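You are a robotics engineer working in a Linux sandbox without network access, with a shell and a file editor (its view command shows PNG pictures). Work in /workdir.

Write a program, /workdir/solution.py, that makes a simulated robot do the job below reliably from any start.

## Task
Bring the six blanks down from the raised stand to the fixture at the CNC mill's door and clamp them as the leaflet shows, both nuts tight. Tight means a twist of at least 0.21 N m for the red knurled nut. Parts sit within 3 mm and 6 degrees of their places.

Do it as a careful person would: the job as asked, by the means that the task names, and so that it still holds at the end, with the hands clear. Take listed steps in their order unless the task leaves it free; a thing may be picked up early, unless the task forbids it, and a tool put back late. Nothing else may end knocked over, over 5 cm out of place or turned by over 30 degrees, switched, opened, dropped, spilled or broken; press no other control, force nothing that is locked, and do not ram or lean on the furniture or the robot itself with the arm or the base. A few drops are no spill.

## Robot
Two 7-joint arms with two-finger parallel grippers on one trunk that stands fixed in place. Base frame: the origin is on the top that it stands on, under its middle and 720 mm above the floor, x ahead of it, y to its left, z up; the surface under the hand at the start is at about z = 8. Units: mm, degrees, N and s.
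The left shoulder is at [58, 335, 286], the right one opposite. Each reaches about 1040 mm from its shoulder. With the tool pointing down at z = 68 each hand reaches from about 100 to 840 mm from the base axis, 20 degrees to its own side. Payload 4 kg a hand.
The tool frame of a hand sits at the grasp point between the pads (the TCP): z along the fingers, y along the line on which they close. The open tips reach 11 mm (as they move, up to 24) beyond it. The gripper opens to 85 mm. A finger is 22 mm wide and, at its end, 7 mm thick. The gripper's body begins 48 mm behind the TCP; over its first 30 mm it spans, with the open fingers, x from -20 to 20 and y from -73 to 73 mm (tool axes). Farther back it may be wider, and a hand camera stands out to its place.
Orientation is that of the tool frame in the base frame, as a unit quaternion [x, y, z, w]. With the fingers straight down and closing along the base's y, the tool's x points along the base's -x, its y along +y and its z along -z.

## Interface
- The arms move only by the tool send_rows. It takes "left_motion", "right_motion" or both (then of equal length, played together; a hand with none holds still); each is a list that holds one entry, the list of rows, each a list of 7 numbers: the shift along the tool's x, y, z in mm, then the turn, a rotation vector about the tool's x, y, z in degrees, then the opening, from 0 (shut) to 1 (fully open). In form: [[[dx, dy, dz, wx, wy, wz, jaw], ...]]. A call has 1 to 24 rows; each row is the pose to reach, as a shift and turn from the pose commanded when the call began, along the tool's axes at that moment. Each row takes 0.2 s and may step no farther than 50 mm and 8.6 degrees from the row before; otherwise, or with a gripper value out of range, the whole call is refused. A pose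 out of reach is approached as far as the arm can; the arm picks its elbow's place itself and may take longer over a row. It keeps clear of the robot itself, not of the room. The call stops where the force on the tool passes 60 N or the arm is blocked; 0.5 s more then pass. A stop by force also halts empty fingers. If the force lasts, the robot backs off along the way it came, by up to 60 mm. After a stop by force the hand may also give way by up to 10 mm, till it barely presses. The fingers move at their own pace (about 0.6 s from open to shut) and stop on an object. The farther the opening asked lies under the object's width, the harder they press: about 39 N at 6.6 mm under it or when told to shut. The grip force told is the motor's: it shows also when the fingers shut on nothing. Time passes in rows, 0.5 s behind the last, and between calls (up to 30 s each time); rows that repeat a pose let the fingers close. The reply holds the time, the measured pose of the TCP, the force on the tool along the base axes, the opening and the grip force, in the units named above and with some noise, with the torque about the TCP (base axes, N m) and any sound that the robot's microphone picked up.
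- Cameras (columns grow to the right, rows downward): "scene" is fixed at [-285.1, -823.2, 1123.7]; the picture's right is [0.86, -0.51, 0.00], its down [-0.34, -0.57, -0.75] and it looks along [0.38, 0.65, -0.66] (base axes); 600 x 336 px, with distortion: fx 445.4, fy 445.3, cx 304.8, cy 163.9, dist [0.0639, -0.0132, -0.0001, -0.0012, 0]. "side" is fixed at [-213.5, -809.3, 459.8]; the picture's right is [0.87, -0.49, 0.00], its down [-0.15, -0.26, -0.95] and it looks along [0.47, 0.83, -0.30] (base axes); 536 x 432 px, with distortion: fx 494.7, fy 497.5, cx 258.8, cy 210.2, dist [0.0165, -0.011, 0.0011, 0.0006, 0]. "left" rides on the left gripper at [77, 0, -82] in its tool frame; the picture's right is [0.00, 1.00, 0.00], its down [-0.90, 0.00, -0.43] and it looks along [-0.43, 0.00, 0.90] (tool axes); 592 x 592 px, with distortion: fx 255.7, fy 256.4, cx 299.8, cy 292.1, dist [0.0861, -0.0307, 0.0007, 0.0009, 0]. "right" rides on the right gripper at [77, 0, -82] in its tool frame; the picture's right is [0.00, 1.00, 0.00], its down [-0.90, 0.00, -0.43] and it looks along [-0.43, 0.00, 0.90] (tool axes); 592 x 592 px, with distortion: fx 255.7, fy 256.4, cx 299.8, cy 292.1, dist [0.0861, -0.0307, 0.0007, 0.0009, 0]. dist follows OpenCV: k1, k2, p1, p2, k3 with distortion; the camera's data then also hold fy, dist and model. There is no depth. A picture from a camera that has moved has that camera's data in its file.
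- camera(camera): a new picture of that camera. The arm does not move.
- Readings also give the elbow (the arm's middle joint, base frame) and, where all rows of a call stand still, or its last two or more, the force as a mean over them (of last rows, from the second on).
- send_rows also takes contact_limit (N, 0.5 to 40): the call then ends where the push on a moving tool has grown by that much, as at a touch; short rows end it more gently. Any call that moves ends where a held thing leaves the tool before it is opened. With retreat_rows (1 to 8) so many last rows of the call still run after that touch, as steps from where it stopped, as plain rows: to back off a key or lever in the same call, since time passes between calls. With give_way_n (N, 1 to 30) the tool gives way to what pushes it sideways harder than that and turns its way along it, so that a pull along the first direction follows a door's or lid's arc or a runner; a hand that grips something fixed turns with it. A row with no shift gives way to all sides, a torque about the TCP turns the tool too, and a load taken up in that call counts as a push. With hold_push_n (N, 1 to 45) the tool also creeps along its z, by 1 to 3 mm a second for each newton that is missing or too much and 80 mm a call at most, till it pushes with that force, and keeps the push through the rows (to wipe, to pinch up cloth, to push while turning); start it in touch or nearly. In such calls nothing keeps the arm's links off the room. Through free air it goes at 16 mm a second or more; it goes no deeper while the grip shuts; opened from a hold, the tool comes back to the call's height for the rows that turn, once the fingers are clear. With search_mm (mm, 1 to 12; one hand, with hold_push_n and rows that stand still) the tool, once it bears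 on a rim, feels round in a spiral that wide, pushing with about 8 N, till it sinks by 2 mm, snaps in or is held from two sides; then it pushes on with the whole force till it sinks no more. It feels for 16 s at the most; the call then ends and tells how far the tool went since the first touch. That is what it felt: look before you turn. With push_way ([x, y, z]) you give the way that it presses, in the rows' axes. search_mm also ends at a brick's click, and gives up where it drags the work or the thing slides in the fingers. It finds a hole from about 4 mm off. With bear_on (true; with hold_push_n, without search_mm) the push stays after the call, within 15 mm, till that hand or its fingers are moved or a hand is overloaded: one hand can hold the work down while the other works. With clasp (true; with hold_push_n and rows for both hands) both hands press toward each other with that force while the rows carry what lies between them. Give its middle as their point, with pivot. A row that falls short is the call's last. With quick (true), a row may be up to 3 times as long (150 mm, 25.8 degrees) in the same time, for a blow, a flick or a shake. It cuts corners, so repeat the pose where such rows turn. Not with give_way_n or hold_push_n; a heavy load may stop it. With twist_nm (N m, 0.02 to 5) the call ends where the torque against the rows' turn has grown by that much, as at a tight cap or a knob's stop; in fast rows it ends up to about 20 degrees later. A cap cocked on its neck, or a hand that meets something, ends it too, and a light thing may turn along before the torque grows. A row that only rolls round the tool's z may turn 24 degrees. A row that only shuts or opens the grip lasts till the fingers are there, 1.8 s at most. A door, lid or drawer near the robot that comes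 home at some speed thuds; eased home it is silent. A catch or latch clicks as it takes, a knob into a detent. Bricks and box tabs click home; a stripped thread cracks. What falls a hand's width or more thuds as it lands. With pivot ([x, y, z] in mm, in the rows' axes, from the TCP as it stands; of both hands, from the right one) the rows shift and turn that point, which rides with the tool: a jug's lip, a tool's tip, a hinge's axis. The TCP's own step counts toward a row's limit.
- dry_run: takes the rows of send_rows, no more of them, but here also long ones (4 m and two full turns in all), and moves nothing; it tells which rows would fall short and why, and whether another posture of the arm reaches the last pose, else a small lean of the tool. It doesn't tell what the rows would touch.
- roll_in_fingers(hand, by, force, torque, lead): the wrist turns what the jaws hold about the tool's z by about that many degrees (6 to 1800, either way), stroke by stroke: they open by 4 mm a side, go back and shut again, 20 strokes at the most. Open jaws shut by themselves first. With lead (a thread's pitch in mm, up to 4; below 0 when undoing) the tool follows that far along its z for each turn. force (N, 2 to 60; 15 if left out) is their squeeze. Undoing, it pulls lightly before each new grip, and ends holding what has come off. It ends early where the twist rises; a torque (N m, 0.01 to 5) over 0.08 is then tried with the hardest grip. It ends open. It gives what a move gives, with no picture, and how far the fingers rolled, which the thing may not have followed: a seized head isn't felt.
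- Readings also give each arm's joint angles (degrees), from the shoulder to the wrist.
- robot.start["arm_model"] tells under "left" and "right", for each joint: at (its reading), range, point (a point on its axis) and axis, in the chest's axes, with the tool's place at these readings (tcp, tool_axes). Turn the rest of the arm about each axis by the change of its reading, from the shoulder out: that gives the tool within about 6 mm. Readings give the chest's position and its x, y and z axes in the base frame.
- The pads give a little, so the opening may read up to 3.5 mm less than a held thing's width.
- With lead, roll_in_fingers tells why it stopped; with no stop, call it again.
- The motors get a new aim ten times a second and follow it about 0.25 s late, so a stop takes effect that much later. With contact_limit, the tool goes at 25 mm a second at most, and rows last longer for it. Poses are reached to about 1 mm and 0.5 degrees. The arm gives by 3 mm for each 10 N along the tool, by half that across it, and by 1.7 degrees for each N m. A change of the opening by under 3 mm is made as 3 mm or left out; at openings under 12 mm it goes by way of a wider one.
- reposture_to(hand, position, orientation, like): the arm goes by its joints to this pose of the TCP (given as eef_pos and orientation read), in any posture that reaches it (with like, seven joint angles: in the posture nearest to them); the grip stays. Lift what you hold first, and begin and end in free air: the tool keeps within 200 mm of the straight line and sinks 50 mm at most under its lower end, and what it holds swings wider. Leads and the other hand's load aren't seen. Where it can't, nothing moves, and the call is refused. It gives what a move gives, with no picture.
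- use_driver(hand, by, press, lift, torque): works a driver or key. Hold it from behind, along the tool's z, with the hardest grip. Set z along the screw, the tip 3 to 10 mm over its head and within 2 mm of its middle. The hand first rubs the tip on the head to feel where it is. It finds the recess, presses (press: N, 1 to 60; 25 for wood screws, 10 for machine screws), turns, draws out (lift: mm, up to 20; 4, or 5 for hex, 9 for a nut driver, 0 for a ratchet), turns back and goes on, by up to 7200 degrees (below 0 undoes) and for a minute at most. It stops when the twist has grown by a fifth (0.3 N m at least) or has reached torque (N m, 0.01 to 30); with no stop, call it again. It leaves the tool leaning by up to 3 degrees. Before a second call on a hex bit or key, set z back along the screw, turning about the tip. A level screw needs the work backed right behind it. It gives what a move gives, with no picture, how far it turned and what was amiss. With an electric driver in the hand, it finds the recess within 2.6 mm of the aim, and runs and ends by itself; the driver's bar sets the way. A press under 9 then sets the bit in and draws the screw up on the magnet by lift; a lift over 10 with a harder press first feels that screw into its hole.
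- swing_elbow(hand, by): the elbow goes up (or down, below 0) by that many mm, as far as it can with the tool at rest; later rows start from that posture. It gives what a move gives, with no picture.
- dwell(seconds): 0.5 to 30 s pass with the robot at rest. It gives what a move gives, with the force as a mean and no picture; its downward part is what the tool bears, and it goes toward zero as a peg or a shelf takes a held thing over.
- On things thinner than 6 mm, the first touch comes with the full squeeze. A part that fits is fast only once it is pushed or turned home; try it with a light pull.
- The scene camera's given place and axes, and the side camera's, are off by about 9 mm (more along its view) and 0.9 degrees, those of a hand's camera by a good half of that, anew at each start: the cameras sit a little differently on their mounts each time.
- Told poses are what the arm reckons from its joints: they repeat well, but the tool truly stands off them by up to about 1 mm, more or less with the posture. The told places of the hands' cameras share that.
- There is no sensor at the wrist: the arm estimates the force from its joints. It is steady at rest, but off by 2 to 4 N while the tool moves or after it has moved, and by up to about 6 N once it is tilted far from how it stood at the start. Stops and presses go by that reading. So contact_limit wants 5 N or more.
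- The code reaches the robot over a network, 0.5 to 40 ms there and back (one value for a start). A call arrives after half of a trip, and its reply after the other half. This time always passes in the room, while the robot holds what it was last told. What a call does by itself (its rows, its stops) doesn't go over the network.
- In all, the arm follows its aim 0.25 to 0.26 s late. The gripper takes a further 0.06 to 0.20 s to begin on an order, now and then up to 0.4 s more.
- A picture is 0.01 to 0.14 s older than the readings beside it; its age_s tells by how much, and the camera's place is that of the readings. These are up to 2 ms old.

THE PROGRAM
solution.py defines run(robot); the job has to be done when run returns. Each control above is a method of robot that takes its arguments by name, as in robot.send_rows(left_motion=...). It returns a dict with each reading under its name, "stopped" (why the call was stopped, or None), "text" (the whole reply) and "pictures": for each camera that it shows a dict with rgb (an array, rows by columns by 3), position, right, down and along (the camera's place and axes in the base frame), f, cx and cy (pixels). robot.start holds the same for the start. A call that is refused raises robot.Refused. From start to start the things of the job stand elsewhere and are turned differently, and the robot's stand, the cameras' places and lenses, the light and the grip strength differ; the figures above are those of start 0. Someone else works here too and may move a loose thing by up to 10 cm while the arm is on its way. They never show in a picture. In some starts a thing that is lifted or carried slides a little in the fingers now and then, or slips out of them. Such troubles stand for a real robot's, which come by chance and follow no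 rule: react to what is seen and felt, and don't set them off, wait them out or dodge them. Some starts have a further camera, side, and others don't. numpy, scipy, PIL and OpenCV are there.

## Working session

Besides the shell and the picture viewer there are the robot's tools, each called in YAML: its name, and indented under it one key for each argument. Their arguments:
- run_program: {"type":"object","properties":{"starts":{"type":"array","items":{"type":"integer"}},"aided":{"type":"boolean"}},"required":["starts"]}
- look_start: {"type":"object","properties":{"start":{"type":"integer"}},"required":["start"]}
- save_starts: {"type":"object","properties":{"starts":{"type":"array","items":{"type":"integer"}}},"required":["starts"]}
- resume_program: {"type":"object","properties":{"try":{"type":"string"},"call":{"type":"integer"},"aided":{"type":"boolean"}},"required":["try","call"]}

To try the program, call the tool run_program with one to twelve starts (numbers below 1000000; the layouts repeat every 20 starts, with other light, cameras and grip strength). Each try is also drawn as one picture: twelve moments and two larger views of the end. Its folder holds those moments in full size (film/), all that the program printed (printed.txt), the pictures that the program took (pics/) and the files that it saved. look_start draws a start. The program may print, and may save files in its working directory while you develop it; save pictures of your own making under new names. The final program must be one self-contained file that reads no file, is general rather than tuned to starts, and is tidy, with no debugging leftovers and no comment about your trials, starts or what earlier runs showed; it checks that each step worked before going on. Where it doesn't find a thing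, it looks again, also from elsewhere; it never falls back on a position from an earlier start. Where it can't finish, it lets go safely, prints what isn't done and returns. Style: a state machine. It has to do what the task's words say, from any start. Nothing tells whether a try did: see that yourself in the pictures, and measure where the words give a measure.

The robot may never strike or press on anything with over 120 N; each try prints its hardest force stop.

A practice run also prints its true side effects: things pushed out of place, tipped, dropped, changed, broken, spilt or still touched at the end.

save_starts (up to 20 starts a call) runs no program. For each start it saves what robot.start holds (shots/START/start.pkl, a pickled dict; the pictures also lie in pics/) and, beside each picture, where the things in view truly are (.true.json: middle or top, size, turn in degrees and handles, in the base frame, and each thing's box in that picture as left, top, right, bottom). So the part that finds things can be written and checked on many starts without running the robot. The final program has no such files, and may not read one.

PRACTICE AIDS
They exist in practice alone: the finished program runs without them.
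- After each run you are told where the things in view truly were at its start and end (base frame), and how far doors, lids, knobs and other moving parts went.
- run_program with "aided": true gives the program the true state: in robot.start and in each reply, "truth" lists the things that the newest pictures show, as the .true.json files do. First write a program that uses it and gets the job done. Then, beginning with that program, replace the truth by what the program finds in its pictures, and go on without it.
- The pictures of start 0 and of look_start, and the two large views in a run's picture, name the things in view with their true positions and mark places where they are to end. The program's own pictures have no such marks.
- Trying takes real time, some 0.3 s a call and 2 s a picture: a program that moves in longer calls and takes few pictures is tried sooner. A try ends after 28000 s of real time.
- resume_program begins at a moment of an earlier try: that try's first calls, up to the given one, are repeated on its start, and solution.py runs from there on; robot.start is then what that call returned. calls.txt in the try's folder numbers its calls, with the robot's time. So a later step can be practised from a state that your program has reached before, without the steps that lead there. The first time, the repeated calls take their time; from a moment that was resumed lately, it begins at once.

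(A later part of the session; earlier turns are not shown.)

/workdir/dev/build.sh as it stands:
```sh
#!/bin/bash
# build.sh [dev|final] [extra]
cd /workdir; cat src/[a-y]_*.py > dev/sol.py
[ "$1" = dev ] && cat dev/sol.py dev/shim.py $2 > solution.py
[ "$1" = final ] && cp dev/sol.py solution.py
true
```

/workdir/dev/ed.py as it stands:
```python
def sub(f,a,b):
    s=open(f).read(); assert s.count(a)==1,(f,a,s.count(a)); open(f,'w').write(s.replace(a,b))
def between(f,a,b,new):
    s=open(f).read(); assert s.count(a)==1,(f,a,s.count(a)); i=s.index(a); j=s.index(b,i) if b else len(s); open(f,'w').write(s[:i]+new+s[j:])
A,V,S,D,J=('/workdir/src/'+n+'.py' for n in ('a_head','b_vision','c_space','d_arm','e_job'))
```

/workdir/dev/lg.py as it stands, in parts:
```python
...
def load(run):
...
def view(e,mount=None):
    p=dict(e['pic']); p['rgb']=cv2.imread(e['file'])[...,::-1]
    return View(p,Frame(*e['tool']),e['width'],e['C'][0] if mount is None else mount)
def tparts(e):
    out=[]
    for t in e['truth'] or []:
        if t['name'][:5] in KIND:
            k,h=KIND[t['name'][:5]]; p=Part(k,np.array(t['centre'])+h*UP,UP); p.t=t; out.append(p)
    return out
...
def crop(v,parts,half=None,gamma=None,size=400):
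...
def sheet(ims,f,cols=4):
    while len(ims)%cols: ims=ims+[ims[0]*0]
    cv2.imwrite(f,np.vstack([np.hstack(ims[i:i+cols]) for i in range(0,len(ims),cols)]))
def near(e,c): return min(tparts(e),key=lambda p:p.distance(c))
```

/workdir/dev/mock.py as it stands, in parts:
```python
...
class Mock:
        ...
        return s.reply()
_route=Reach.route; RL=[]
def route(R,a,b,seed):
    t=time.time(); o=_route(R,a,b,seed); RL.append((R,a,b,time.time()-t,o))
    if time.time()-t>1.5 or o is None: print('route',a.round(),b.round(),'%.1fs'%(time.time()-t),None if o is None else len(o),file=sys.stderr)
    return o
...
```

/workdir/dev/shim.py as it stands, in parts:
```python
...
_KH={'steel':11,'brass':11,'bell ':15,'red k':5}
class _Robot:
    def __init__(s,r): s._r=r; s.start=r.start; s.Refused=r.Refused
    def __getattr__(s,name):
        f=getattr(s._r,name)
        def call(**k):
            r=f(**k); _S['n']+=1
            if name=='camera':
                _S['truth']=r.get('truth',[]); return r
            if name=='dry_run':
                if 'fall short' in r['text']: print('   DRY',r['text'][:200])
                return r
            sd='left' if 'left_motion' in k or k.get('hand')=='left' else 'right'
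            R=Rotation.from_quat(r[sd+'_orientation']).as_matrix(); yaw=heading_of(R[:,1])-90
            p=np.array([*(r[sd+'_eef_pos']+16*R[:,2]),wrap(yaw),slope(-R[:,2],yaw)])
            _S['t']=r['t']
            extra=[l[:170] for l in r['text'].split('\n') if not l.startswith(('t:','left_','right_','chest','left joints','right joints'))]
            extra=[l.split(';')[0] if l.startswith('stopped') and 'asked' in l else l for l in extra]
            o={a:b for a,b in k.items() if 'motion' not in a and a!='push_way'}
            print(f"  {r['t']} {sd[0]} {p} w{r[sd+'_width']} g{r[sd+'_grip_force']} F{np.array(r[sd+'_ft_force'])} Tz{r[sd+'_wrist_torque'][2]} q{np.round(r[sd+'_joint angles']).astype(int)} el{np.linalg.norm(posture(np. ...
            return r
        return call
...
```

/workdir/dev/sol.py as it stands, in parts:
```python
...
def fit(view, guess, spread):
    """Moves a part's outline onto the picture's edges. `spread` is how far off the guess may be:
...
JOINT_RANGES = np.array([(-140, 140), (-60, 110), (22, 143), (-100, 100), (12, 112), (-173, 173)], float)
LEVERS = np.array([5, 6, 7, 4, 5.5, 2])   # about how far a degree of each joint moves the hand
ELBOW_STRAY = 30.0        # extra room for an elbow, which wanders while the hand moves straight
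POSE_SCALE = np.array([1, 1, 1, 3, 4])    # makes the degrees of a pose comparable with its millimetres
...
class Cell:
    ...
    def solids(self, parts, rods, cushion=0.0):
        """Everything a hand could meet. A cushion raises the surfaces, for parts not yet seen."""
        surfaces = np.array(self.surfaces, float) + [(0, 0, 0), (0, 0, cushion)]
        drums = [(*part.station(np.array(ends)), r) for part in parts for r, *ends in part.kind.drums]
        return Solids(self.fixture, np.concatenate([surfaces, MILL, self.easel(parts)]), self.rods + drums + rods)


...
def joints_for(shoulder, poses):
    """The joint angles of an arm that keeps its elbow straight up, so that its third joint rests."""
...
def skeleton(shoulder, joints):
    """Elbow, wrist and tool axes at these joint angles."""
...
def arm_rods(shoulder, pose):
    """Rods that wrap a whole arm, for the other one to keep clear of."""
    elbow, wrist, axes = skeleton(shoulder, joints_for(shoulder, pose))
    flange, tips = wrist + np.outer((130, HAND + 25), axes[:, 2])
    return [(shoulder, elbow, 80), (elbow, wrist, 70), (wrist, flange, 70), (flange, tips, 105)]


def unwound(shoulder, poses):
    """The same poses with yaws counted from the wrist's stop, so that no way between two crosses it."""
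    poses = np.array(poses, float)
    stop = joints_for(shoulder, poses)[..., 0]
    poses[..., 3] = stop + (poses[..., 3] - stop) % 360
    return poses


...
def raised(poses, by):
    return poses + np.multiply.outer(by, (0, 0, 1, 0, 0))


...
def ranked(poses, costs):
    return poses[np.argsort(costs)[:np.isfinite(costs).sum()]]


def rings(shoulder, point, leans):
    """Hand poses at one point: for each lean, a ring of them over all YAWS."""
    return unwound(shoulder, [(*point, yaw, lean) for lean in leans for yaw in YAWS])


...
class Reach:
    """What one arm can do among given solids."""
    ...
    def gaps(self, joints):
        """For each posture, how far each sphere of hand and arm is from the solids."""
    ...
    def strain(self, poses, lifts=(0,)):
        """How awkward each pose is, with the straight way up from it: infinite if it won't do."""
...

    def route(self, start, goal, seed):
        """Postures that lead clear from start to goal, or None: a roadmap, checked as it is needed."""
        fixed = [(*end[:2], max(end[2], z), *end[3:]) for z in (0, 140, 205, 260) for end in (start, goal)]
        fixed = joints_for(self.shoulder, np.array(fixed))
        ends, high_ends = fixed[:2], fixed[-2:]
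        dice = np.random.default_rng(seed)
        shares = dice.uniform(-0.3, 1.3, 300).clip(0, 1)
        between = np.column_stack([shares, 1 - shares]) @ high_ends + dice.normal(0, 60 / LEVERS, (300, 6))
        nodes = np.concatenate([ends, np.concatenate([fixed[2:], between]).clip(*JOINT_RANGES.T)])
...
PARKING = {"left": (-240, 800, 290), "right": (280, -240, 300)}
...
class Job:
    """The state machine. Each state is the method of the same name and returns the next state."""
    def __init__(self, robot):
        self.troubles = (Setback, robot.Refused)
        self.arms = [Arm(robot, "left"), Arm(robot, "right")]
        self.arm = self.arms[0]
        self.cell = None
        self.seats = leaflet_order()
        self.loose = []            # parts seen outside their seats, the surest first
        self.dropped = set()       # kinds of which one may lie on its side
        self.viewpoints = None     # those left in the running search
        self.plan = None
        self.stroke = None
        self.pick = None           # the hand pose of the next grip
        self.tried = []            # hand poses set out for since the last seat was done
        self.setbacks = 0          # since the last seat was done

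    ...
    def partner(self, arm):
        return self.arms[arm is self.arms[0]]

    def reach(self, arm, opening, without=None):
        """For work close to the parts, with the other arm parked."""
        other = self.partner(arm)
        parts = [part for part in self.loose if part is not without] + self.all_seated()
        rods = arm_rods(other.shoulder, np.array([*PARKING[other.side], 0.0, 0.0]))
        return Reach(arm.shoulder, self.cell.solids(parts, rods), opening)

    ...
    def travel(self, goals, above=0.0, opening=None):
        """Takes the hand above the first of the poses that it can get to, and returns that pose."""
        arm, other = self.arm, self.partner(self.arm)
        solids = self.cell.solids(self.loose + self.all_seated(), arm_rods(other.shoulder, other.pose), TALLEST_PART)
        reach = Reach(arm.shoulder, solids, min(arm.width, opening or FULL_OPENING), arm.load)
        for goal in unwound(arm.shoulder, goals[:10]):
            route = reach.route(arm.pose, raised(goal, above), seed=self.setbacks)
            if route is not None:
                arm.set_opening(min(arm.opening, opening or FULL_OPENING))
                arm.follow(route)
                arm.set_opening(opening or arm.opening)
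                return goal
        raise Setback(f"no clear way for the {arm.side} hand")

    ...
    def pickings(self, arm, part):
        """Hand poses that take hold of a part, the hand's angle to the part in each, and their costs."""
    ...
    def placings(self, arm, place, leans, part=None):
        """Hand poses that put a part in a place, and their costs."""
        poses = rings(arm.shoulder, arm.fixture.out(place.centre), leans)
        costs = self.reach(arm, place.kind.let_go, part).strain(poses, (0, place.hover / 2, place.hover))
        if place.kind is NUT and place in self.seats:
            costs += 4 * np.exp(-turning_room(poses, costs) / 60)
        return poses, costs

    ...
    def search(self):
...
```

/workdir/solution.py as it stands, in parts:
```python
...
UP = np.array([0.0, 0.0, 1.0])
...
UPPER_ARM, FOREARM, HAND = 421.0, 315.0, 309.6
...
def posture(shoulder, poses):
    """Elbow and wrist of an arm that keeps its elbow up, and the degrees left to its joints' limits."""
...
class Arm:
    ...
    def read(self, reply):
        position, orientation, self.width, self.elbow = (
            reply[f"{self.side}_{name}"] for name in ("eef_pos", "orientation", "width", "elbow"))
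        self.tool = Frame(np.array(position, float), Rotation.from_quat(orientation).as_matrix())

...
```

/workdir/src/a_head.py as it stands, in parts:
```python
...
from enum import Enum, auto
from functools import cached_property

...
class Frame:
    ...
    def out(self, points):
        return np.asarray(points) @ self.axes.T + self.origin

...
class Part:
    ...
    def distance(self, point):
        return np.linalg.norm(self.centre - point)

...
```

```bash
cd /workdir/dev; pkill -f mock.py; cat > e15.py <<'EOF'
from ed import *
between(S,'    def route(self',None,'''    def route(self, start, goal, dice):
        """Postures that lead clear from start to goal, or None: a roadmap, checked as it is needed."""
        over = [(*end[:2], max(end[2], z), *end[3:]) for z in (0, 140, 205, 260) for end in (start, goal)]
        over = joints_for(self.shoulder, np.array(over))
        ends = over[:2]
        tucked = np.array([(swing, *TUCKED, roll) for swing, *_, roll in np.linspace(*ends, 5)])
        between = np.linspace(*over[-2:], 5)
        between = np.concatenate([tucked, (tucked + between) / 2, between[1:-1]])
        scattered = dice.choice([*over, *between], 24) + dice.normal(0, 35 / LEVERS, (24, 6))
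        nodes = np.concatenate([ends, np.concatenate([over[2:], between, scattered]).clip(*JOINT_RANGES.T)])
        end_gaps = self.gaps(ends)

        def passable(joints):
            away = cdist(joints * LEVERS, ends * LEVERS)[..., None]
            return (self.gaps(joints) > np.minimum((end_gaps - 2 + 0.08 * away).min(1), 18)).all(1)

        @cache
        def blocked(a, b):
            way = np.linspace(nodes[a], nodes[b], int(lengths[a, b] / 10))
            return not (passable(way[2::5]).all() and passable(way).all())

        nodes = nodes[passable(nodes)]
        lengths = cdist(nodes * LEVERS, nodes * LEVERS) + 40
        while True:
            distances, onward = dijkstra(lengths, indices=1, return_predecessors=True)
            if np.isinf(distances[0]):
                return None
            path = [0]
            while path[-1] != 1:
                path.append(onward[path[-1]])
            cuts = [leg for leg in itertools.pairwise(path) if blocked(*leg)]
            if not cuts:
                return nodes[path]
            for a, b in cuts:
                lengths[a, b] = lengths[b, a] = np.inf
''')
sub(S,'ELBOW_STRAY = 30.0','''TUCKED = (-20.0, 128.0, 0.0, 72.0)         # the middle joints with the hand hanging near the arm's own axis
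ELBOW_STRAY = 30.0''')
sub(A,'import cached_property','import cache, cached_property')
sub(J,'seed=self.setbacks','self.dice')
sub(J,'        self.plan = None\n','        self.dice = np.random.default_rng(0)\n        self.plan = None\n')
EOF
python3 e15.py && bash build.sh && (timeout 200 python3 mock.py 0 11 9 & timeout 200 python3 mock.py 5 8 6; wait) 2>&1 | cut -c1-700 | head -50
```

```text
route [372.  53. 408. 360.   0.] [ 280. -240.  300.  340.    0.] 0.2s None
route [373.  48. 409. 360.  -0.] [ 280. -240.  300.  340.    0.] 0.4s None
route [ 280. -240.  300.  195.    0.] [379. 162.  95. 170.  50.] 0.2s None
route [ 280. -240.  300.  195.    0.] [379. 162.  95. 180.  50.] 0.2s None
route [ 280. -240.  300.  195.    0.] [379. 162.  95. 190.  50.] 0.2s None
route [ 280. -240.  300.  195.    0.] [379. 162.  95. 180.  55.] 0.2s None
route [ 280. -240.  300.  195.    0.] [379. 162.  95. 190.  55.] 0.2s None
route [ 280. -240.  300.  195.    0.] [379. 162.  95. 170.  55.] 0.1s None
route [ 25. 163.  75. 350.  20.] [213. 316. 162. 345.  20.] 0.5s None
route [ 280. -240.  300.  195.   -0.] [378. 181.  95. 180.  45.] 0.2s None
route [213. 416. 188. 279.  15.] [225. 337. 208. 279.  15.] 0.4s None
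5 10 cpu 14 sim 738 calls 359 pics 50 hops 97 216s dev [ 7. 26. 38.] ['The fixture is loaded and both nuts are tight.'] 
     gL(276,575 y120 l25) lL(195,335 y55 l25) gL(204,507 y90 l25) lL(249,366 y75 l25) gL(204,643 y100 l25) lL(195,397 y80 l25) gL(276,643 y160 l25) lL(195,203 y-110 l25) gL(204,575 y-60 l25) lL(249,234 y-70 l25) gL(276,507 y-70 l20) lL(195,265 y-65 l20) gL(200,-41 y-130 l25) lL(213,366 y-45 l25) gR(361,107 y-180 l45) lR(213,234 y-150 l45) gR(140,92 y-40 l25) lR(213,366 y-40 l25) stroker[310.   5.]/105 gR(247,79 y-60 l25) lR(213,234 y-45 l25) stroker[330.   0.]/150
8 10 cpu 14 sim 765 calls 406 pics 50 hops 99 202s dev [ 7. 25. 54.] ['The fixture is loaded and both nuts are tight.'] 
     gL(276,625 y130 l25) lL(195,385 y65 l25) gL(204,557 y100 l25) lL(249,416 y75 l25) gL(204,693 y110 l25) lL(195,447 y105 l25) gL(276,693 y170 l25) lL(195,253 y-85 l25) gL(204,625 y-60 l25) lL(249,284 y-70 l25) gL(276,557 y-90 l25) lL(195,315 y-60 l25) gL(282,66 y-120 l25) lL(213,416 y-35 l25) gR(379,162 y-10 l-35) lR(213,284 y45 l-35) gR(185,115 y-30 l25) lR(213,416 y-50 l25) stroker[295.  15.]/60 gR(271,173 y-70 l25) lR(213,284 y-45 l25) stroker[268.   0.]/150
6 10 cpu 13 sim 773 calls 405 pics 50 hops 98 210s dev [ 7. 25. 54.] ['The fixture is loaded and both nuts are tight.'] 
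     gL(276,625 y130 l25) lL(195,385 y65 l25) gL(204,557 y100 l25) lL(249,416 y75 l25) gL(204,693 y110 l25) lL(195,447 y105 l25) gL(276,693 y170 l25) lL(195,253 y-85 l25) gL(204,625 y-60 l25) lL(249,284 y-70 l25) gL(276,557 y-90 l25) lL(195,315 y-60 l25) gL(227,93 y-100 l25) lL(213,416 y-35 l25) gR(378,181 y-170 l45) lR(213,284 y-65 l45) gR(82,147 y-40 l25) lR(213,416 y-50 l25) stroker[295.  15.]/60 gR(16,236 y-50 l30) lR(213,284 y-50 l30) stroker[268.   0.]/150
0 10 cpu 17 sim 750 calls 360 pics 50 hops 116 250s dev [ 7. 32. 48.] ['The fixture is loaded and both nuts are tight.'] 
     gR(204,457 y-90 l25) lR(195,285 y-80 l25) gL(276,525 y120 l25) lL(249,316 y75 l25) gL(204,593 y100 l25) lL(195,347 y55 l25) gL(276,593 y160 l25) lL(195,153 y-130 l25) gR(276,457 y-110 l25) lR(249,184 y-180 l25) gR(204,525 y-90 l35) lR(195,215 y-60 l35) gR(152,88 y-60 l25) lR(213,316 y-60 l25) gL(287,87 y-110 l25) lL(213,184 y-115 l25) gR(65,89 y10 l25) lR(213,316 y-35 l25) stroker[265.   0.]/150 gR(299,-152 y-70 l20) lR(213,184 y-70 l20) stroker[330.   0.]/150
11 10 cpu 17 sim 714 calls 344 pics 50 hops 100 214s dev [ 7. 31. 48.] ['The fixture is loaded and both nuts are tight.'] 
     gR(204,457 y-90 l25) lR(195,285 y-80 l25) gL(276,525 y120 l25) lL(249,316 y75 l25) gL(204,593 y100 l25) lL(195,347 y55 l25) gL(276,593 y160 l25) lL(195,153 y-130 l25) gR(276,457 y-110 l25) lR(249,184 y-180 l25) gR(204,525 y-90 l35) lR(195,215 y-60 l35) gR(184,32 y-60 l25) lR(213,316 y-60 l25) gR(156,-83 y-10 l20) lR(213,184 y-10 l20) gR(25,163 y-10 l20) lR(213,316 y-10 l20) stroker[265.   0.]/150 gR(214,-115 y-30 l20) lR(213,184 y-30 l20) stroker[330.   0.]/150
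9 10 cpu 11 sim 766 calls 397 pics 50 hops 90 202s dev [ 8. 28. 54.] ['The fixture is loaded and both nuts are tight.'] 
     gL(276,625 y130 l25) lL(195,385 y65 l25) gL(204,557 y100 l25) lL(249,416 y75 l25) gL(204,693 y110 l25) lL(195,447 y105 l25) gL(276,693 y170 l25) lL(195,253 y-85 l25) gL(204,625 y-60 l25) lL(249,284 y-70 l25) gL(276,557 y-90 l25) lL(195,315 y-60 l25) gL(169,29 y-110 l25) lL(213,416 y-35 l25) gR(379,8 y-180 l25) lR(213,284 y-145 l25) gR(164,161 y-50 l25) lR(213,416 y-50 l25) stroker[295.  15.]/60 gR(24,83 y40 l20) lR(213,284 y0 l20) stroker[268.   0.]/150
```

```bash
cd /workdir/dev; cat > k5.py <<'EOF'
from mock import *
import pickle
def cases(st):
    m=Mock(st); J=Job(m); J.cell=m.cell; J.loose=list(m.parts)
    rng=np.random.default_rng(st); out=[]
    for arm in J.arms:
        arm.fixture=m.cell.fixture; J.arm=arm; G=[]
        for p in m.parts:
            poses,ang,c=J.pickings(arm,p); c=c+np.abs(ang-24)/12
            if len(c): G+= [raised(ranked(poses,c)[rng.integers(min(len(c),8))],60)]
        for s in J.seats:
            poses,c=J.placings(arm,s,[25]); r=ranked(poses,c)
            if len(r): G+=[raised(r[rng.integers(min(len(r),8))],s.hover)]
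        poses=rings(arm.shoulder,PARKING[arm.side],[0]); c=J.reach(arm,85).strain(poses); G+=list(rng.choice(poses[c<.3],4))
        o=J.partner(arm)
        R=Reach(arm.shoulder,J.cell.solids(J.loose,arm_rods(o.shoulder,np.array([*PARKING[o.side],0,0.])),46),44)
        for k in range(25):
            i,j=rng.choice(len(G),2,replace=False); out.append((R,G[i],G[j],arm.side))
    return out
if __name__=='__main__':
    dice=np.random.default_rng(1); n=0; t=time.time(); L=[]
    for st in map(int,sys.argv[1:]):
        for R,a,b,side in cases(st):
            n+=1
            for k in range(4):
                r=mock_route(R,a,b,dice)
                if r is not None: L.append((np.abs(np.diff(r,axis=0)).max(1)*.05+.6).sum()); break
            if k: print(st,side,a.round(),b.round(),k,r is not None,R.gaps(joints_for(R.shoulder,np.array([a,b]))).min(1))
    print(n,time.time()-t,np.mean(L))
EOF
sed -i 's/^_route=Reach.route;/mock_route=_route=Reach.route;/' mock.py; (python3 k5.py 0 8 & python3 k5.py 6 19; wait)
```

```text
6 right [249. 416. 181. 305.  25.] [378. 181.  95. 190.  40.] 2 True [18.07  2.02]
6 right [378. 181.  95. 190.  40.] [276. 625. 182. 270.  60.] 3 False [ 2.02 12.76]
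6 right [378. 181.  95. 190.  40.] [249. 416. 181. 305.  25.] 3 False [ 2.02 18.07]
6 right [378. 181.  95. 190.  40.] [213. 284. 162. 315.  25.] 1 True [ 2.02 24.95]
100 16.254963159561157 8.709928206474965
0 left [ 299. -152.   75.  170.   35.] [-240.  800.  290.  450.    0.] 3 False [13.01 35.57]
0 left [-240.  800.  290.  360.    0.] [ 299. -152.   75.  170.   35.] 3 False [35.57 13.01]
0 left [ 299. -152.   75.  170.   35.] [195. 347. 181. 310.  25.] 3 False [13.01 34.95]
0 left [ 299. -152.   75.  170.   35.] [249. 316. 181. 310.  25.] 3 False [13.01  8.55]
8 left [379. 162.  95.  20. -35.] [204. 693. 182. 320.  25.] 3 False [ 1.14 26.15]
8 left [-240.  800.  290.  345.    0.] [379. 162.  95.  20. -35.] 1 True [35.56  1.14]
8 right [ 280. -240.  300.  180.    0.] [379. 162.  95. 190.  55.] 2 True [56.27 11.05]
8 right [ 280. -240.  300.  195.    0.] [379. 162.  95. 190.  55.] 3 False [56.27 11.05]
8 right [ 280. -240.  300.   70.    0.] [379. 162.  95. 190.  55.] 1 True [56.27 11.05]
100 19.254671573638916 8.280663832591499
```

```bash
cd /workdir/dev; cat > e16.py <<'EOF'
from ed import *
between(S,'        over = [(*end[:2]','        end_gaps = ','''        ends = joints_for(self.shoulder, np.array([start, goal]))
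        nodes = np.concatenate([ends, self.stopovers(start, goal, dice)])
''')
sub(S,'    def route(self','''    def stopovers(self, start, goal, dice):
        """Postures that a route may pass: over and beside its ends, with the arm tucked in, and near these."""
        near_ends = [(*end[:2] + aside, max(end[2] + 20, z), *end[3:])
                     for aside in ((70, 0), (-70, 0), (0, 70), (0, -70), (0, 0))
                     for z in (0, 205, 260) for end in (start, goal)]
        near_ends = joints_for(self.shoulder, np.array(near_ends))
        high = np.linspace(*near_ends[-2:], 5)
        tucked = np.array([(swing, *TUCKED, roll) for swing, *_, roll in high])
        planned = np.unique(np.concatenate([near_ends, high, tucked, (high + tucked) / 2]), axis=0)
        scattered = dice.choice(planned, 24) + dice.normal(0, 35 / LEVERS, (24, 6))
        return np.concatenate([planned, scattered]).clip(*JOINT_RANGES.T)

    def route(self''')
sub(J,'for goal in unwound(arm.shoulder, goals[:10]):','for goal in unwound(arm.shoulder, goals[:8]).repeat(2, axis=0):')
EOF
python3 e16.py && bash build.sh; (python3 k5.py 0 8 2 & python3 k5.py 6 19 15; wait)
```

```text
6 right [249. 416. 181. 305.  25.] [378. 181.  95. 190.  40.] 1 True [18.07  2.02]
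6 right [378. 181.  95. 190.  40.] [276. 625. 182. 270.  60.] 2 True [ 2.02 12.76]
6 right [378. 181.  95. 190.  40.] [249. 416. 181. 305.  25.] 3 False [ 2.02 18.07]
19 right [204. 507. 182. 280.  40.] [ 33. 147.  75. 350.  25.] 1 True [24.89 19.15]
15 right [135. 193.  75. 420.  25.] [379. 188.  95. 190.  45.] 1 True [ 4.69 11.43]
15 right [276. 625. 182. 270.  65.] [379. 188.  95. 190.  45.] 3 False [11.31 11.43]
15 right [379. 188.  95. 190.  45.] [195. 447. 181. 290.  25.] 3 False [11.43 18.85]
15 right [135. 193.  75. 420.  25.] [379. 188.  95. 190.  45.] 3 False [ 4.69 11.43]
150 30.017483949661255 8.720569010261828
0 left [ 299. -152.   75.  170.   35.] [-240.  800.  290.  450.    0.] 3 False [13.01 35.57]
0 left [-240.  800.  290.  360.    0.] [ 299. -152.   75.  170.   35.] 3 False [35.57 13.01]
0 left [ 299. -152.   75.  170.   35.] [195. 347. 181. 310.  25.] 3 False [13.01 34.95]
0 left [ 299. -152.   75.  170.   35.] [249. 316. 181. 310.  25.] 3 False [13.01  8.55]
8 right [ 280. -240.  300.  180.    0.] [379. 162.  95. 190.  55.] 1 True [56.27 11.05]
8 right [ 280. -240.  300.  195.    0.] [379. 162.  95. 190.  55.] 2 True [56.27 11.05]
8 right [ 280. -240.  300.   70.    0.] [379. 162.  95. 190.  55.] 1 True [56.27 11.05]
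150 31.802228450775146 8.351346339171116
```

```bash
cd /workdir/dev; cat > k6.py <<'EOF'
from k5 import *
np.set_printoptions(suppress=True,precision=0,linewidth=220)
for st,side,a,b in ((15,'right',[379,188,95,190,45],[213,284,162,290,45]),(0,'left',[299,-152,75,170,35],[195,347,181,310,25])):
    R=[c for c in cases(st) if c[3]==side][0][0]; a=np.array(a,float); b=np.array(b,float)
    q=joints_for(R.shoulder,np.array([a,b])); g=R.gaps(q); print(q); print([(i,int(x)) for i,x in enumerate(g[0]) if x<30])
    N=R.stopovers(a,b,np.random.default_rng(0)); d=cdist(N*LEVERS,q*LEVERS)[:,0]
    for i in np.argsort(d)[:14]:
        way=np.linspace(q[0],N[i],30); G=R.gaps(way); aw=cdist(way*LEVERS,q*LEVERS)[...,None]; ex=G-np.minimum((g-2+.08*aw).min(1),18); k=np.unravel_index(ex.argmin(),ex.shape)
        e,w,ax=skeleton(R.shoulder,N[i]); print(N[i],w+325*ax[:,2],int(d[i]),'gap',int(G[-1].min()),G[-1].argmin(),'worst',int(k[0]),int(k[1]),ex.min().round(),G[k].round())
EOF
python3 k6.py
```

```text
[[  79.   46.   98.  -72.   44.  128.]
 [  60.   36.  102.   76.   34. -113.]]
[(1, 21), (2, 29), (3, 16), (5, 22), (7, 17), (9, 26), (11, 22), (12, 29), (13, 26), (14, 26), (15, 11), (17, 27), (19, 12), (23, 18), (25, 26), (27, 21), (31, 17), (32, 29), (33, 27), (35, 15), (43, 13)]
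[ 79.  44.  98. -70.  45. 124.] [379. 188. 115.] 18 gap 4 35 worst 29 31 -12.0 5.0
[ 71.  45.  94. -72.  41. 118.] [449. 188. 115.] 55 gap -52 15 worst 29 3 -67.0 -49.0
[ 87.  43. 100. -66.  49. 128.] [309. 188. 115.] 59 gap 7 24 worst 23 28 -11.0 7.0
[ 77.  42.  90. -72.  45.  88.] [419. 240. 184.] 99 gap -30 15 worst 29 15 -48.0 -30.0
[ 63.  42.  92. -76.  41. 119.] [543. 154. 173.] 100 gap -135 14 worst 29 14 -154.0 -136.0
[ 79.  35.  94. -59.  50. 108.] [379. 188. 205.] 103 gap 3 27 worst 16 35 -16.0 2.0
[ 90.  38.  93. -73.  55. 112.] [314. 258. 230.] 107 gap 34 58 worst 4 35 -4.0 11.0
[ 77.  38. 112. -80.  42. 136.] [379. 118. 115.] 111 gap 1 31 worst 29 31 -16.0 2.0
[ 71.  37.  90. -60.  46. 102.] [449. 188. 205.] 114 gap -52 15 worst 29 15 -71.0 -53.0
[ 63.  42.  95. -55.  53. 115.] [489.  33. 123.] 123 gap -57 38 worst 26 34 -87.0 -69.0
[ 87.  34.  95. -57.  55. 114.] [309. 188. 205.] 124 gap 36 58 worst 4 31 -4.0 13.0
[ 80.  50.  82. -61.  49. 113.] [379. 258. 115.] 129 gap 14 52 worst 15 12 -11.0 7.0
[ 77.  28. 107. -65.  46. 115.] [379. 118. 205.] 131 gap -14 3 worst 24 15 -37.0 -19.0
[ 77.  31.  88. -62.  54. 110.] [415. 203. 288.] 135 gap -17 15 worst 29 15 -36.0 -18.0
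[[ -83.   41.  105.   60.   39. -123.]
 [ -22.    3.  133.   13.   66. -159.]]
[(0, 21), (1, 21), (2, 23), (3, 23), (4, 27), (5, 27), (12, 18), (13, 18), (14, 26), (15, 26), (16, 24), (17, 24), (45, 23), (46, 17), (49, 15), (50, 13), (51, 18)]
[ -83.   39.  104.   57.   41. -119.] [ 299. -152.   95.] 21 gap -2 46 worst 29 46 -20.0 -2.0
[ -74.   40.  102.   59.   37. -112.] [ 369. -152.   95.] 55 gap -30 50 worst 29 50 -46.0 -30.0
[ -92.   39.  105.   53.   45. -124.] [ 229. -152.   95.] 62 gap 2 46 worst 25 46 -16.0 2.0
[ -82.   33.  118.   66.   36. -130.] [299. -82.  95.] 107 gap 16 46 worst 18 46 -12.0 6.0
[ -84.   45.   90.   49.   46. -109.] [ 299. -222.   95.] 127 gap -27 50 worst 29 50 -46.0 -28.0
[ -83.   28.   98.   44.   52. -101.] [ 299. -152.  205.] 137 gap -56 46 worst 18 46 -79.0 -61.0
[-74.  30.  95.  44.  48. -93.] [ 369. -152.  205.] 144 gap -53 46 worst 19 46 -84.0 -66.0
[ -82.   20.  111.   48.   47. -105.] [299. -82. 205.] 150 gap -3 39 worst 11 46 -54.0 -36.0
[ -92.   28.   99.   43.   57. -107.] [ 229. -152.  205.] 157 gap -34 43 worst 21 43 -65.0 -47.0
[ -86.   33.  122.   79.   28. -103.] [ 242. -121.   87.] 167 gap 23 13 worst 15 46 -4.0 14.0
[-101.   26.   96.   46.   56. -112.] [ 152. -206.  242.] 179 gap 0 43 worst 18 43 -68.0 -50.0
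[-82.  16. 106.  42.  55. -96.] [299. -82. 260.] 195 gap -7 39 worst 9 46 -64.0 -46.0
[-83.  24.  93.  40.  59. -93.] [ 299. -152.  260.] 195 gap -61 39 worst 14 46 -85.0 -67.0
[-79.  24. 106.  51.  63. -75.] [359. -31. 240.] 197 gap -3 46 worst 13 46 -62.0 -44.0
```

```bash
cd /workdir/dev; cat > e17.py <<'EOF'
from ed import *
sub(S,'        end_gaps = self.gaps(ends)\n','        end_gaps = np.minimum(self.gaps(ends) - 2, 4)\n')
sub(S,'(end_gaps - 2 + 0.08 * away)','(end_gaps + 0.08 * away)')
EOF
python3 e17.py && bash build.sh; (python3 k5.py 0 8 2 4 & python3 k5.py 6 19 15 10; wait)
```

```text
200 28.914347648620605 8.51118559180773
0 left [ 299. -152.   75.  170.   35.] [-240.  800.  290.  450.    0.] 2 True [13.01 35.57]
0 left [-240.  800.  290.  360.    0.] [ 299. -152.   75.  170.   35.] 3 False [35.57 13.01]
0 left [ 299. -152.   75.  170.   35.] [249. 316. 181. 310.  25.] 3 False [13.01  8.55]
200 40.388906478881836 8.38751841425729
```

```bash
cd /workdir/dev; cat > e18.py <<'EOF'
from ed import *
H='shim.py'
sub(H,"np.linalg.norm(posture(np.array([60,330 if sd=='left' else -330,286.]),p)[0]-r[sd+'_elbow'])","_el(sd,r,R)")
sub(H,"class _Robot:","""import builtins as _bi
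_DBG=open('debug.txt','w',buffering=1)
def print(*a):
    _bi.print(*a,file=_DBG)
    if not str(a[0]).startswith(('  ','==')): _bi.print(f"[{_S['t']}]",*a)
def _el(sd,r,R):
    sh=np.array([60,330 if sd=='left' else -330,286.]); w=r[sd+'_eef_pos']-HAND*R[:,2]
    return np.linalg.norm(skeleton(sh,joints_for(sh,np.array([*(w-(HAND+16)*UP),0,0])))[0]-r[sd+'_elbow'])
class _Robot:""")
sub(H,"o={a:b for a,b in k.items() if 'motion' not in a and a!='push_way'}","o={a:(b if a!='like' else np.round(b).astype(int).tolist()) for a,b in k.items() if 'motion' not in a and a not in('push_way','position','orientation','hand')}\n            if 'leant' in r['text'] or 'out of reach' in r['text']:\n                _S['w']=_S.get('w',0)+1\n                if _S['w']<4: print('!',_S['state'],p,extra)")
EOF
python3 e18.py && bash build.sh dev && cd .. && python3 -c "import ast;ast.parse(open('solution.py').read())"
```

```text
(no output)
```

run_program:
  starts: [22,29,31,35]
  aided: true

```text
start 22: the program ran to its end; ended at 881 s after 454 calls; force stops 0; side effects: none; picture: runs/012_start22/film.png
truly, at the start (base frame, mm): steel flange blank middle [204.0, 693.0, 111.0], turned -90.0 degrees; steel flange blank middle [204.0, 557.0, 111.0], turned -90.0 degrees; steel flange blank middle [276.0, 625.0, 111.0], turned -90.0 degrees; brass flange blank middle [204.0, 625.0, 111.0], turned -90.0 degrees; brass flange blank middle [276.0, 693.0, 111.0], turned -90.0 degrees; brass flange blank middle [276.0, 557.0, 111.0], turned -90.0 degrees; bell clamp middle [244.0, 106.0, 20.0], turned 168.0 degrees; bell clamp middle [383.0, 121.0, 20.0], turned -70.0 degrees; red knurled nut middle [232.0, 190.0, 10.0], turned 156.0 degrees; red knurled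 nut middle [137.0, 45.0, 10.0], turned -50.0 degrees; bench mill door middle [408.0, 648.0, 229.0], slid to 305.0 (shut 0.0, open 305.0); leaflet middle [497.0, -180.0, 133.0], turned -100.0 degrees
truly, at the end (base frame, mm): steel flange blank middle [195.0, 447.0, 78.0], turned -95.0 degrees; steel flange blank middle [249.0, 416.0, 78.0], turned -115.0 degrees; steel flange blank middle [195.0, 385.0, 78.0], turned -155.0 degrees; brass flange blank middle [249.0, 284.0, 78.0], turned -100.0 degrees; brass flange blank middle [195.0, 253.0, 78.0], turned 10.0 degrees; brass flange blank middle [195.0, 315.0, 78.0], turned -61.0 degrees; bell clamp middle [213.0, 417.0, 93.0], turned -138.0 degrees; bell clamp middle [213.0, 285.0, 93.0], turned 43.0 degrees; red knurled nut middle [213.0, 284.0, 123.0], turned 122.0 degrees; red knurled nut middle [213.0, 416.0, 123.0], turned -82.0 degrees; leaflet middle [497.0, -180.0, 133.0], turned -100.0 degrees
truly, parts that move: bench mill door slides from 0 (shut) to 305 (open) mm: 305 at the start, 305 to 305 on the way, 305 at the end
[881.4] The fixture is loaded and both nuts are tight.

start 29: the program ran to its end; ended at 1300 s after 592 calls; force stops 0; side effects: none; picture: runs/012_start29/film.png
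truly, at the start (base frame, mm): steel flange blank middle [204.0, 693.0, 111.0], turned -90.0 degrees; steel flange blank middle [204.0, 557.0, 111.0], turned -90.0 degrees; steel flange blank middle [276.0, 625.0, 111.0], turned -90.0 degrees; brass flange blank middle [204.0, 625.0, 111.0], turned -90.0 degrees; brass flange blank middle [276.0, 693.0, 111.0], turned -90.0 degrees; brass flange blank middle [276.0, 557.0, 111.0], turned -90.0 degrees; bell clamp middle [169.0, 29.0, 20.0], turned -5.0 degrees; bell clamp middle [379.0, 8.0, 20.0], turned 58.0 degrees; red knurled nut middle [164.0, 161.0, 10.0], turned -139.0 degrees; red knurled nut middle [24.0, 83.0, 10.0], turned -100.0 degrees; bench mill door middle [409.0, 648.0, 229.0], slid to 305.0 (shut 0.0, open 305.0)
truly, at the end (base frame, mm): steel flange blank middle [195.0, 447.0, 78.0], turned -91.0 degrees; steel flange blank middle [249.0, 416.0, 78.0], turned -115.0 degrees; steel flange blank middle [195.0, 385.0, 78.0], turned -146.0 degrees; brass flange blank middle [249.0, 284.0, 78.0], turned -101.0 degrees; brass flange blank middle [195.0, 253.0, 78.0], turned 15.0 degrees; brass flange blank middle [195.0, 315.0, 78.0], turned -60.0 degrees; bell clamp middle [213.0, 417.0, 93.0], turned -5.0 degrees; bell clamp middle [213.0, 284.0, 93.0], turned 98.0 degrees; red knurled nut middle [213.0, 416.0, 123.0], turned -180.0 degrees; red knurled nut middle [213.0, 284.0, 123.0], turned -131.0 degrees; leaflet middle [563.0, -184.0, 133.0], turned -100.0 degrees
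truly, parts that move: bench mill door slides from 0 (shut) to 305 (open) mm: 305 at the start, 305 to 305 on the way, 305 at the end
[280.9] CHECK: not seen in place: steel blank 1
[397.1] CHECK: not seen in place: steel blank 1
[530.4] CHECK: not seen in place: steel blank 3
[1047.1] GRIP: the fingers did not shut on the knurled nut
[1299.8] The fixture is loaded and both nuts are tight.

start 31: the program ran to its end; ended at 952 s after 438 calls; force stops 0; side effects: none; picture: runs/012_start31/film.png
truly, at the start (base frame, mm): steel flange blank middle [204.0, 593.0, 111.0], turned -90.0 degrees; steel flange blank middle [204.0, 457.0, 111.0], turned -90.0 degrees; steel flange blank middle [276.0, 525.0, 111.0], turned -90.0 degrees; brass flange blank middle [204.0, 525.0, 111.0], turned -90.0 degrees; brass flange blank middle [276.0, 593.0, 111.0], turned -90.0 degrees; brass flange blank middle [276.0, 457.0, 111.0], turned -90.0 degrees; bell clamp middle [184.0, 32.0, 20.0], turned -137.0 degrees; bell clamp middle [156.0, -83.0, 20.0], turned 177.0 degrees; red knurled nut middle [25.0, 163.0, 10.0], turned 94.0 degrees; red knurled nut middle [214.0, -115.0, 10.0], turned -5.0 degrees; bench mill door middle [408.0, 548.0, 229.0], slid to 305.0 (shut 0.0, open 305.0)
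truly, at the end (base frame, mm): steel flange blank middle [195.0, 347.0, 78.0], turned -135.0 degrees; steel flange blank middle [195.0, 285.0, 78.0], turned -70.0 degrees; steel flange blank middle [249.0, 316.0, 78.0], turned -135.0 degrees; brass flange blank middle [195.0, 215.0, 78.0], turned -60.0 degrees; brass flange blank middle [195.0, 153.0, 78.0], turned -21.0 degrees; brass flange blank middle [249.0, 184.0, 78.0], turned -170.0 degrees; bell clamp middle [212.0, 316.0, 93.0], turned -136.0 degrees; bell clamp middle [212.0, 184.0, 93.0], turned 178.0 degrees; red knurled nut middle [213.0, 316.0, 123.0], turned 56.0 degrees; red knurled nut middle [213.0, 184.0, 123.0], turned -46.0 degrees; leaflet middle [449.0, -274.0, 133.0], turned -103.0 degrees
truly, parts that move: bench mill door slides from 0 (shut) to 305 (open) mm: 305 at the start, 305 to 305 on the way, 305 at the end
[952.4] The fixture is loaded and both nuts are tight.

start 35: the program ran to its end; ended at 897 s after 448 calls; force stops 0; side effects: none; picture: runs/012_start35/film.png
truly, at the start (base frame, mm): steel flange blank middle [204.0, 693.0, 111.0], turned -90.0 degrees; steel flange blank middle [204.0, 557.0, 111.0], turned -90.0 degrees; steel flange blank middle [276.0, 625.0, 111.0], turned -90.0 degrees; brass flange blank middle [204.0, 625.0, 111.0], turned -90.0 degrees; brass flange blank middle [276.0, 693.0, 111.0], turned -90.0 degrees; brass flange blank middle [276.0, 557.0, 111.0], turned -90.0 degrees; bell clamp middle [379.0, 188.0, 20.0], turned -120.0 degrees; bell clamp middle [147.0, 129.0, 20.0], turned 68.0 degrees; red knurled nut middle [135.0, 193.0, 10.0], turned 112.0 degrees; red knurled nut middle [131.0, 21.0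, 10.0], turned -20.0 degrees; bench mill door middle [408.0, 648.0, 229.0], slid to 305.0 (shut 0.0, open 305.0); leaflet middle [507.0, -161.0, 133.0], turned -89.0 degrees
truly, at the end (base frame, mm): steel flange blank middle [195.0, 447.0, 78.0], turned -95.0 degrees; steel flange blank middle [249.0, 416.0, 78.0], turned -115.0 degrees; steel flange blank middle [195.0, 385.0, 78.0], turned -155.0 degrees; brass flange blank middle [249.0, 284.0, 78.0], turned -100.0 degrees; brass flange blank middle [195.0, 253.0, 78.0], turned 15.0 degrees; brass flange blank middle [195.0, 315.0, 78.0], turned -60.0 degrees; bell clamp middle [212.0, 284.0, 93.0], turned -4.0 degrees; bell clamp middle [213.0, 417.0, 93.0], turned 119.0 degrees; red knurled nut middle [213.0, 284.0, 123.0], turned 83.0 degrees; red knurled nut middle [213.0, 416.0, 123.0], turned -71.0 degrees; leaflet middle [507.0, -161.0, 133.0], turned -89.0 degrees
truly, parts that move: bench mill door slides from 0 (shut) to 305 (open) mm: 305 at the start, 305 to 305 on the way, 305 at the end
[896.9] The fixture is loaded and both nuts are tight.
```

```bash
cd /workdir/runs/012_start29; grep -n "THERE\|^CHECK\|FOUND" debug.txt | head -60 | cut -c1-230 | grep -n "False\|CHECK" | head -30; grep -B12 -A8 "^GRIP: the fingers" debug.txt | sed 's/ q\[.*\] el/ el/' | cut -c1-220
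```

```text
11:73:  THERE False [-0.2 -1.  -0.2] eig0.000 m0.87t1 m0.34t1 steel[195.3 385.4  88.9] tilt0@0 m0.00 <steel err[ 0.3  1.4 -0.1] t0>
12:76:  THERE False [-0.2 -1.  -0.2] eig0.000 m0.87t1 m0.34t1 m0.26t0 steel[195.3 385.4  88.9] tilt0@0 m0.00 <steel err[ 0.3  1.4 -0.1] t0>
17:140:  THERE False [ 0.1 -0.3 -0.1] eig0.000 m0.59t0 m0.34t0 steel[195.2 447.8  88.9] tilt0@0 m0.00 <steel err[ 0.2 -0.2 -0.1] t0>
18:143:  THERE False [ 0.5 -1.   5. ] eig0.010 m0.59t0 m0.34t0 m0.80t0 steel[195.2 447.8  88.9] tilt0@0 m0.00 <steel err[ 0.2 -0.2 -0.1] t0>
25:246:  THERE False [-0.6 -0.3 -0.1] eig0.000 m0.17t0 m0.88t1 steel[195.3 385.4  88.9] tilt0@0 m0.00 <steel err[ 0.3  1.4 -0.1] t0>
31:257:  THERE False [-0.6 -0.3 -0.1] eig0.000 m0.17t0 m0.88t1 m0.00t0 steel[195.3 385.4  88.9] tilt0@0 m0.00 <steel err[ 0.3  1.4 -0.1] t0>
32:260:  THERE False [-0.6 -0.3 -0.1] eig0.000 m0.17t0 m0.88t1 m0.00t0 m0.39t0 steel[195.3 385.4  88.9] tilt0@0 m0.00 <steel err[ 0.3  1.4 -0.1] t0>
33:261:CHECK: not seen in place: steel blank 1
38:303:  THERE False [-0.2 -0.3 -0.1] eig0.000 m0.73t0 m0.18t0 steel[195.3 385.4  88.9] tilt0@0 m0.00 <steel err[ 0.3  0.4 -0.1] t0>
39:304:  THERE False [ 0.8 -0.4  0.2] eig0.000 m0.70t1 m0.38t0 steel[249.3 416.7  88.9] tilt0@0 m0.00 <steel err[ 0.3  0.7 -0.1] t0>
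40:305:  THERE False [-0.2  0.6  0.3] eig0.000 m0.78t1 m0.39t0 steel[195.2 447.8  88.9] tilt0@0 m0.00 <steel err[ 0.2 -0.2 -0.1] t0>
44:311:  THERE False [-0.2 -0.3 -0.1] eig0.000 m0.73t0 m0.18t0 m0.33t0 steel[195.3 385.4  88.9] tilt0@0 m0.00 <steel err[ 0.3  0.4 -0.1] t0>
48:322:  THERE False [0.3 1.4 0.4] eig0.000 m0.49t0 m0.29t0 steel[195.3 385.4  88.9] tilt0@0 m0.00 <steel err[ 0.3  0.4 -0.1] t0>
54:330:  THERE False [0.3 1.4 0.4] eig0.000 m0.49t0 m0.29t0 m0.24t0 steel[195.3 385.4  88.9] tilt0@0 m0.00 <steel err[ 0.3  0.4 -0.1] t0>
55:333:  THERE False [ -2.7   7.6 -21.2] eig0.000 m0.49t0 m0.29t0 m0.24t0 m0.52t1 steel[195.3 385.4  88.9] tilt0@0 m0.00 <steel err[ 0.3  0.4 -0.1] t0>
56:334:CHECK: not seen in place: steel blank 1
  THERE True [-0.1  0.5  2.8] eig0.101 m0.78t0 m0.67t0 knurl[212.4 416.7 128. ] tilt0@0 m0.00 <red k err[-0.6  0.7  0. ] t0>
== CHOOSE t=1031.9 call=488 wall=1920 knurled nut over the brass blanks
== APPROACH t=1031.9 call=488 wall=1921 knurled nut over the brass blanks
  1033.2 r [227.5 337.8 207.9 -79.4  14.6] w47.2 g0.2 F[-2.5 -0.7  1.6] Tz-0.12 el12  
  1034.9 r [253.6 175.2 267.2 -84.8   4.6] w47.2 g0.0 F[-1.7 -1.7  1.8] Tz-0.16 el7 {'like': [69, 29, 0, 72, 0, 74, 27]} 
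  1041.7 r [24.3 83.2 75.7 39.8 19.9] w47.2 g0.0 F[ 0.8  1.6 -0.2] Tz0.02 el7 {'like': [84, 40, 0, 97, -16, 59, 146]} 
  PIC 88
  FOUND 0.2s knurl[23.6 83.9 15. ] tilt0@-143 m0.90 <red k err[-0.4  0.9 -0. ] t0>
== GRIP t=1041.7 call=492 wall=1934 knurled nut over the brass blanks
  1043.1 r [23.  83.7 59.4 40.2 20.1] w47.2 g0.1 F[-0.7  1.   1.6] Tz0.24 el9  
  1045.6 r [23.6 84.  14.4 40.2 20.1] w47.2 g0.0 F[ 0.7 -0.5  0.5] Tz0.13 el9 {'contact_limit': 12} 
  1047.1 r [23.4 84.  15.5 40.1 20.2] w0.0 g22.9 F[ 0.7 -0.3  0.5] Tz-0.02 el11  
GRIP: the fingers did not shut on the knurled nut
== RECOVER t=1047.1 call=495 wall=1942 knurled nut over the brass blanks
  1048.0 r [23.4 84.  15.5 40.1 20.2] w34.9 g0.0 F[ 0.7 -0.3  0.6] Tz-0.02 el11  
  1049.7 r [23.7 83.4 89.8 40.1 20.2] w34.9 g0.0 F[ 0.7 -0.8 -2. ] Tz0.03 el7  
  1051.2 r [23.6 83.3 89.9 40.2 20. ] w85.3 g0.1 F[ 1.2 -1.  -1.5] Tz0.05 el8  
  PIC 89
  FOUND 0.3s knurl[83.4 55.4 15. ] tilt0@-1 m0.84 <red k err[ 0.4  1.4 -0. ] t0>
== CHOOSE t=1051.2 call=499 wall=1949 knurled nut over the brass blanks
== APPROACH t=1051.2 call=499 wall=1950 knurled nut over the brass blanks
```

```bash
cd /workdir/dev; cat > k7.py <<'EOF'
import re,glob,sys,numpy as np
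np.set_printoptions(suppress=True,precision=1,linewidth=200)
for f in sorted(glob.glob(f'../runs/{sys.argv[1]}*/debug.txt')):
    st=''; D=[]; E={}; F={}; last={}; tp=0; odd=[]
    for l in open(f):
        if l.startswith('=='): st=l.split()[1]
        m=re.match(r'  ([\d.]+) ([lr]) \[(.*?)\].* F\[(.*?)\].* q\[(.*?)\] el(\d+)(.*)',l)
        if not m: continue
        q=np.array(m[5].split(),float); k=re.search(r"'like': \[(.*?)\]",m[7]); t=float(m[1])
        if k:
            like=np.array(k[1].split(','),float); D.append([np.abs(q-like).max(),int(m[6])])
            if int(m[6])>45: odd.append((t,st,q,like,int(m[6])))
        else: E[st]=max(E.get(st,0),int(m[6]))
        F[st]=max(F.get(st,0),int(np.linalg.norm(np.array(m[4].split(),float))))
    D=np.array(D); print(f[-13:-10],len(D),np.percentile(D,[50,90,100],axis=0).T.tolist(),'\n   el',{k[:5]:v for k,v in E.items() if v>50},'F',{k[:5]:v for k,v in F.items() if v>7})
    for o in odd[:5]: print('     ',*o)
EOF
python3 k7.py 012; grep -h "== FINISH" ../runs/012*/debug.txt
```

```text
t22 97 [[1.0, 4.0, 16.0], [6.0, 11.0, 15.0]] 
   el {'GRIP': 63, 'START': 60, 'RUN_D': 70} F {}
t29 132 [[1.0, 4.0, 11.0], [6.0, 9.900000000000006, 14.0]] 
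   el {'GRIP': 61, 'START': 60, 'RUN_D': 68} F {'LOWER': 9, 'RUN_D': 8}
t31 102 [[1.0, 4.900000000000006, 12.0], [7.0, 12.900000000000006, 17.0]] 
   el {'GRIP': 52, 'START': 121, 'RUN_D': 96} F {'LOWER': 8, 'START': 9, 'RUN_D': 8}
t35 89 [[1.0, 4.200000000000003, 14.0], [6.0, 10.0, 16.0]] 
   el {'GRIP': 55, 'START': 58, 'RUN_D': 69} F {'LOWER': 8}
== FINISH t=875.7 call=451 wall=1712 
== FINISH t=1294.6 call=589 wall=2426 
== FINISH t=947.3 call=435 wall=1887 
== FINISH t=891.4 call=445 wall=1727 
```

```bash
cd /workdir/dev; cat > c3.py <<'EOF'
from lg import *
L=load('012_start29'); ims=[]
for i,e in enumerate(L[:46]):
    if e['state']!='CHECK': continue
    v=view(e); p=near(e,np.array([195,385,89])) if tparts(e) else None
    if p is None or p.distance(np.array([195,385,89]))>5: continue
    q=fit(v,p,(3,3,1,1)); q.hide=1; im=crop(v,[q],size=200); cv2.putText(im,f'{i} {q.match:.2f}',(2,14),0,.5,(0,0,255)); ims.append(im)
sheet(ims[:24],'../v/c3.png',6)
EOF
python3 c3.py
```

```text
(no output)
```

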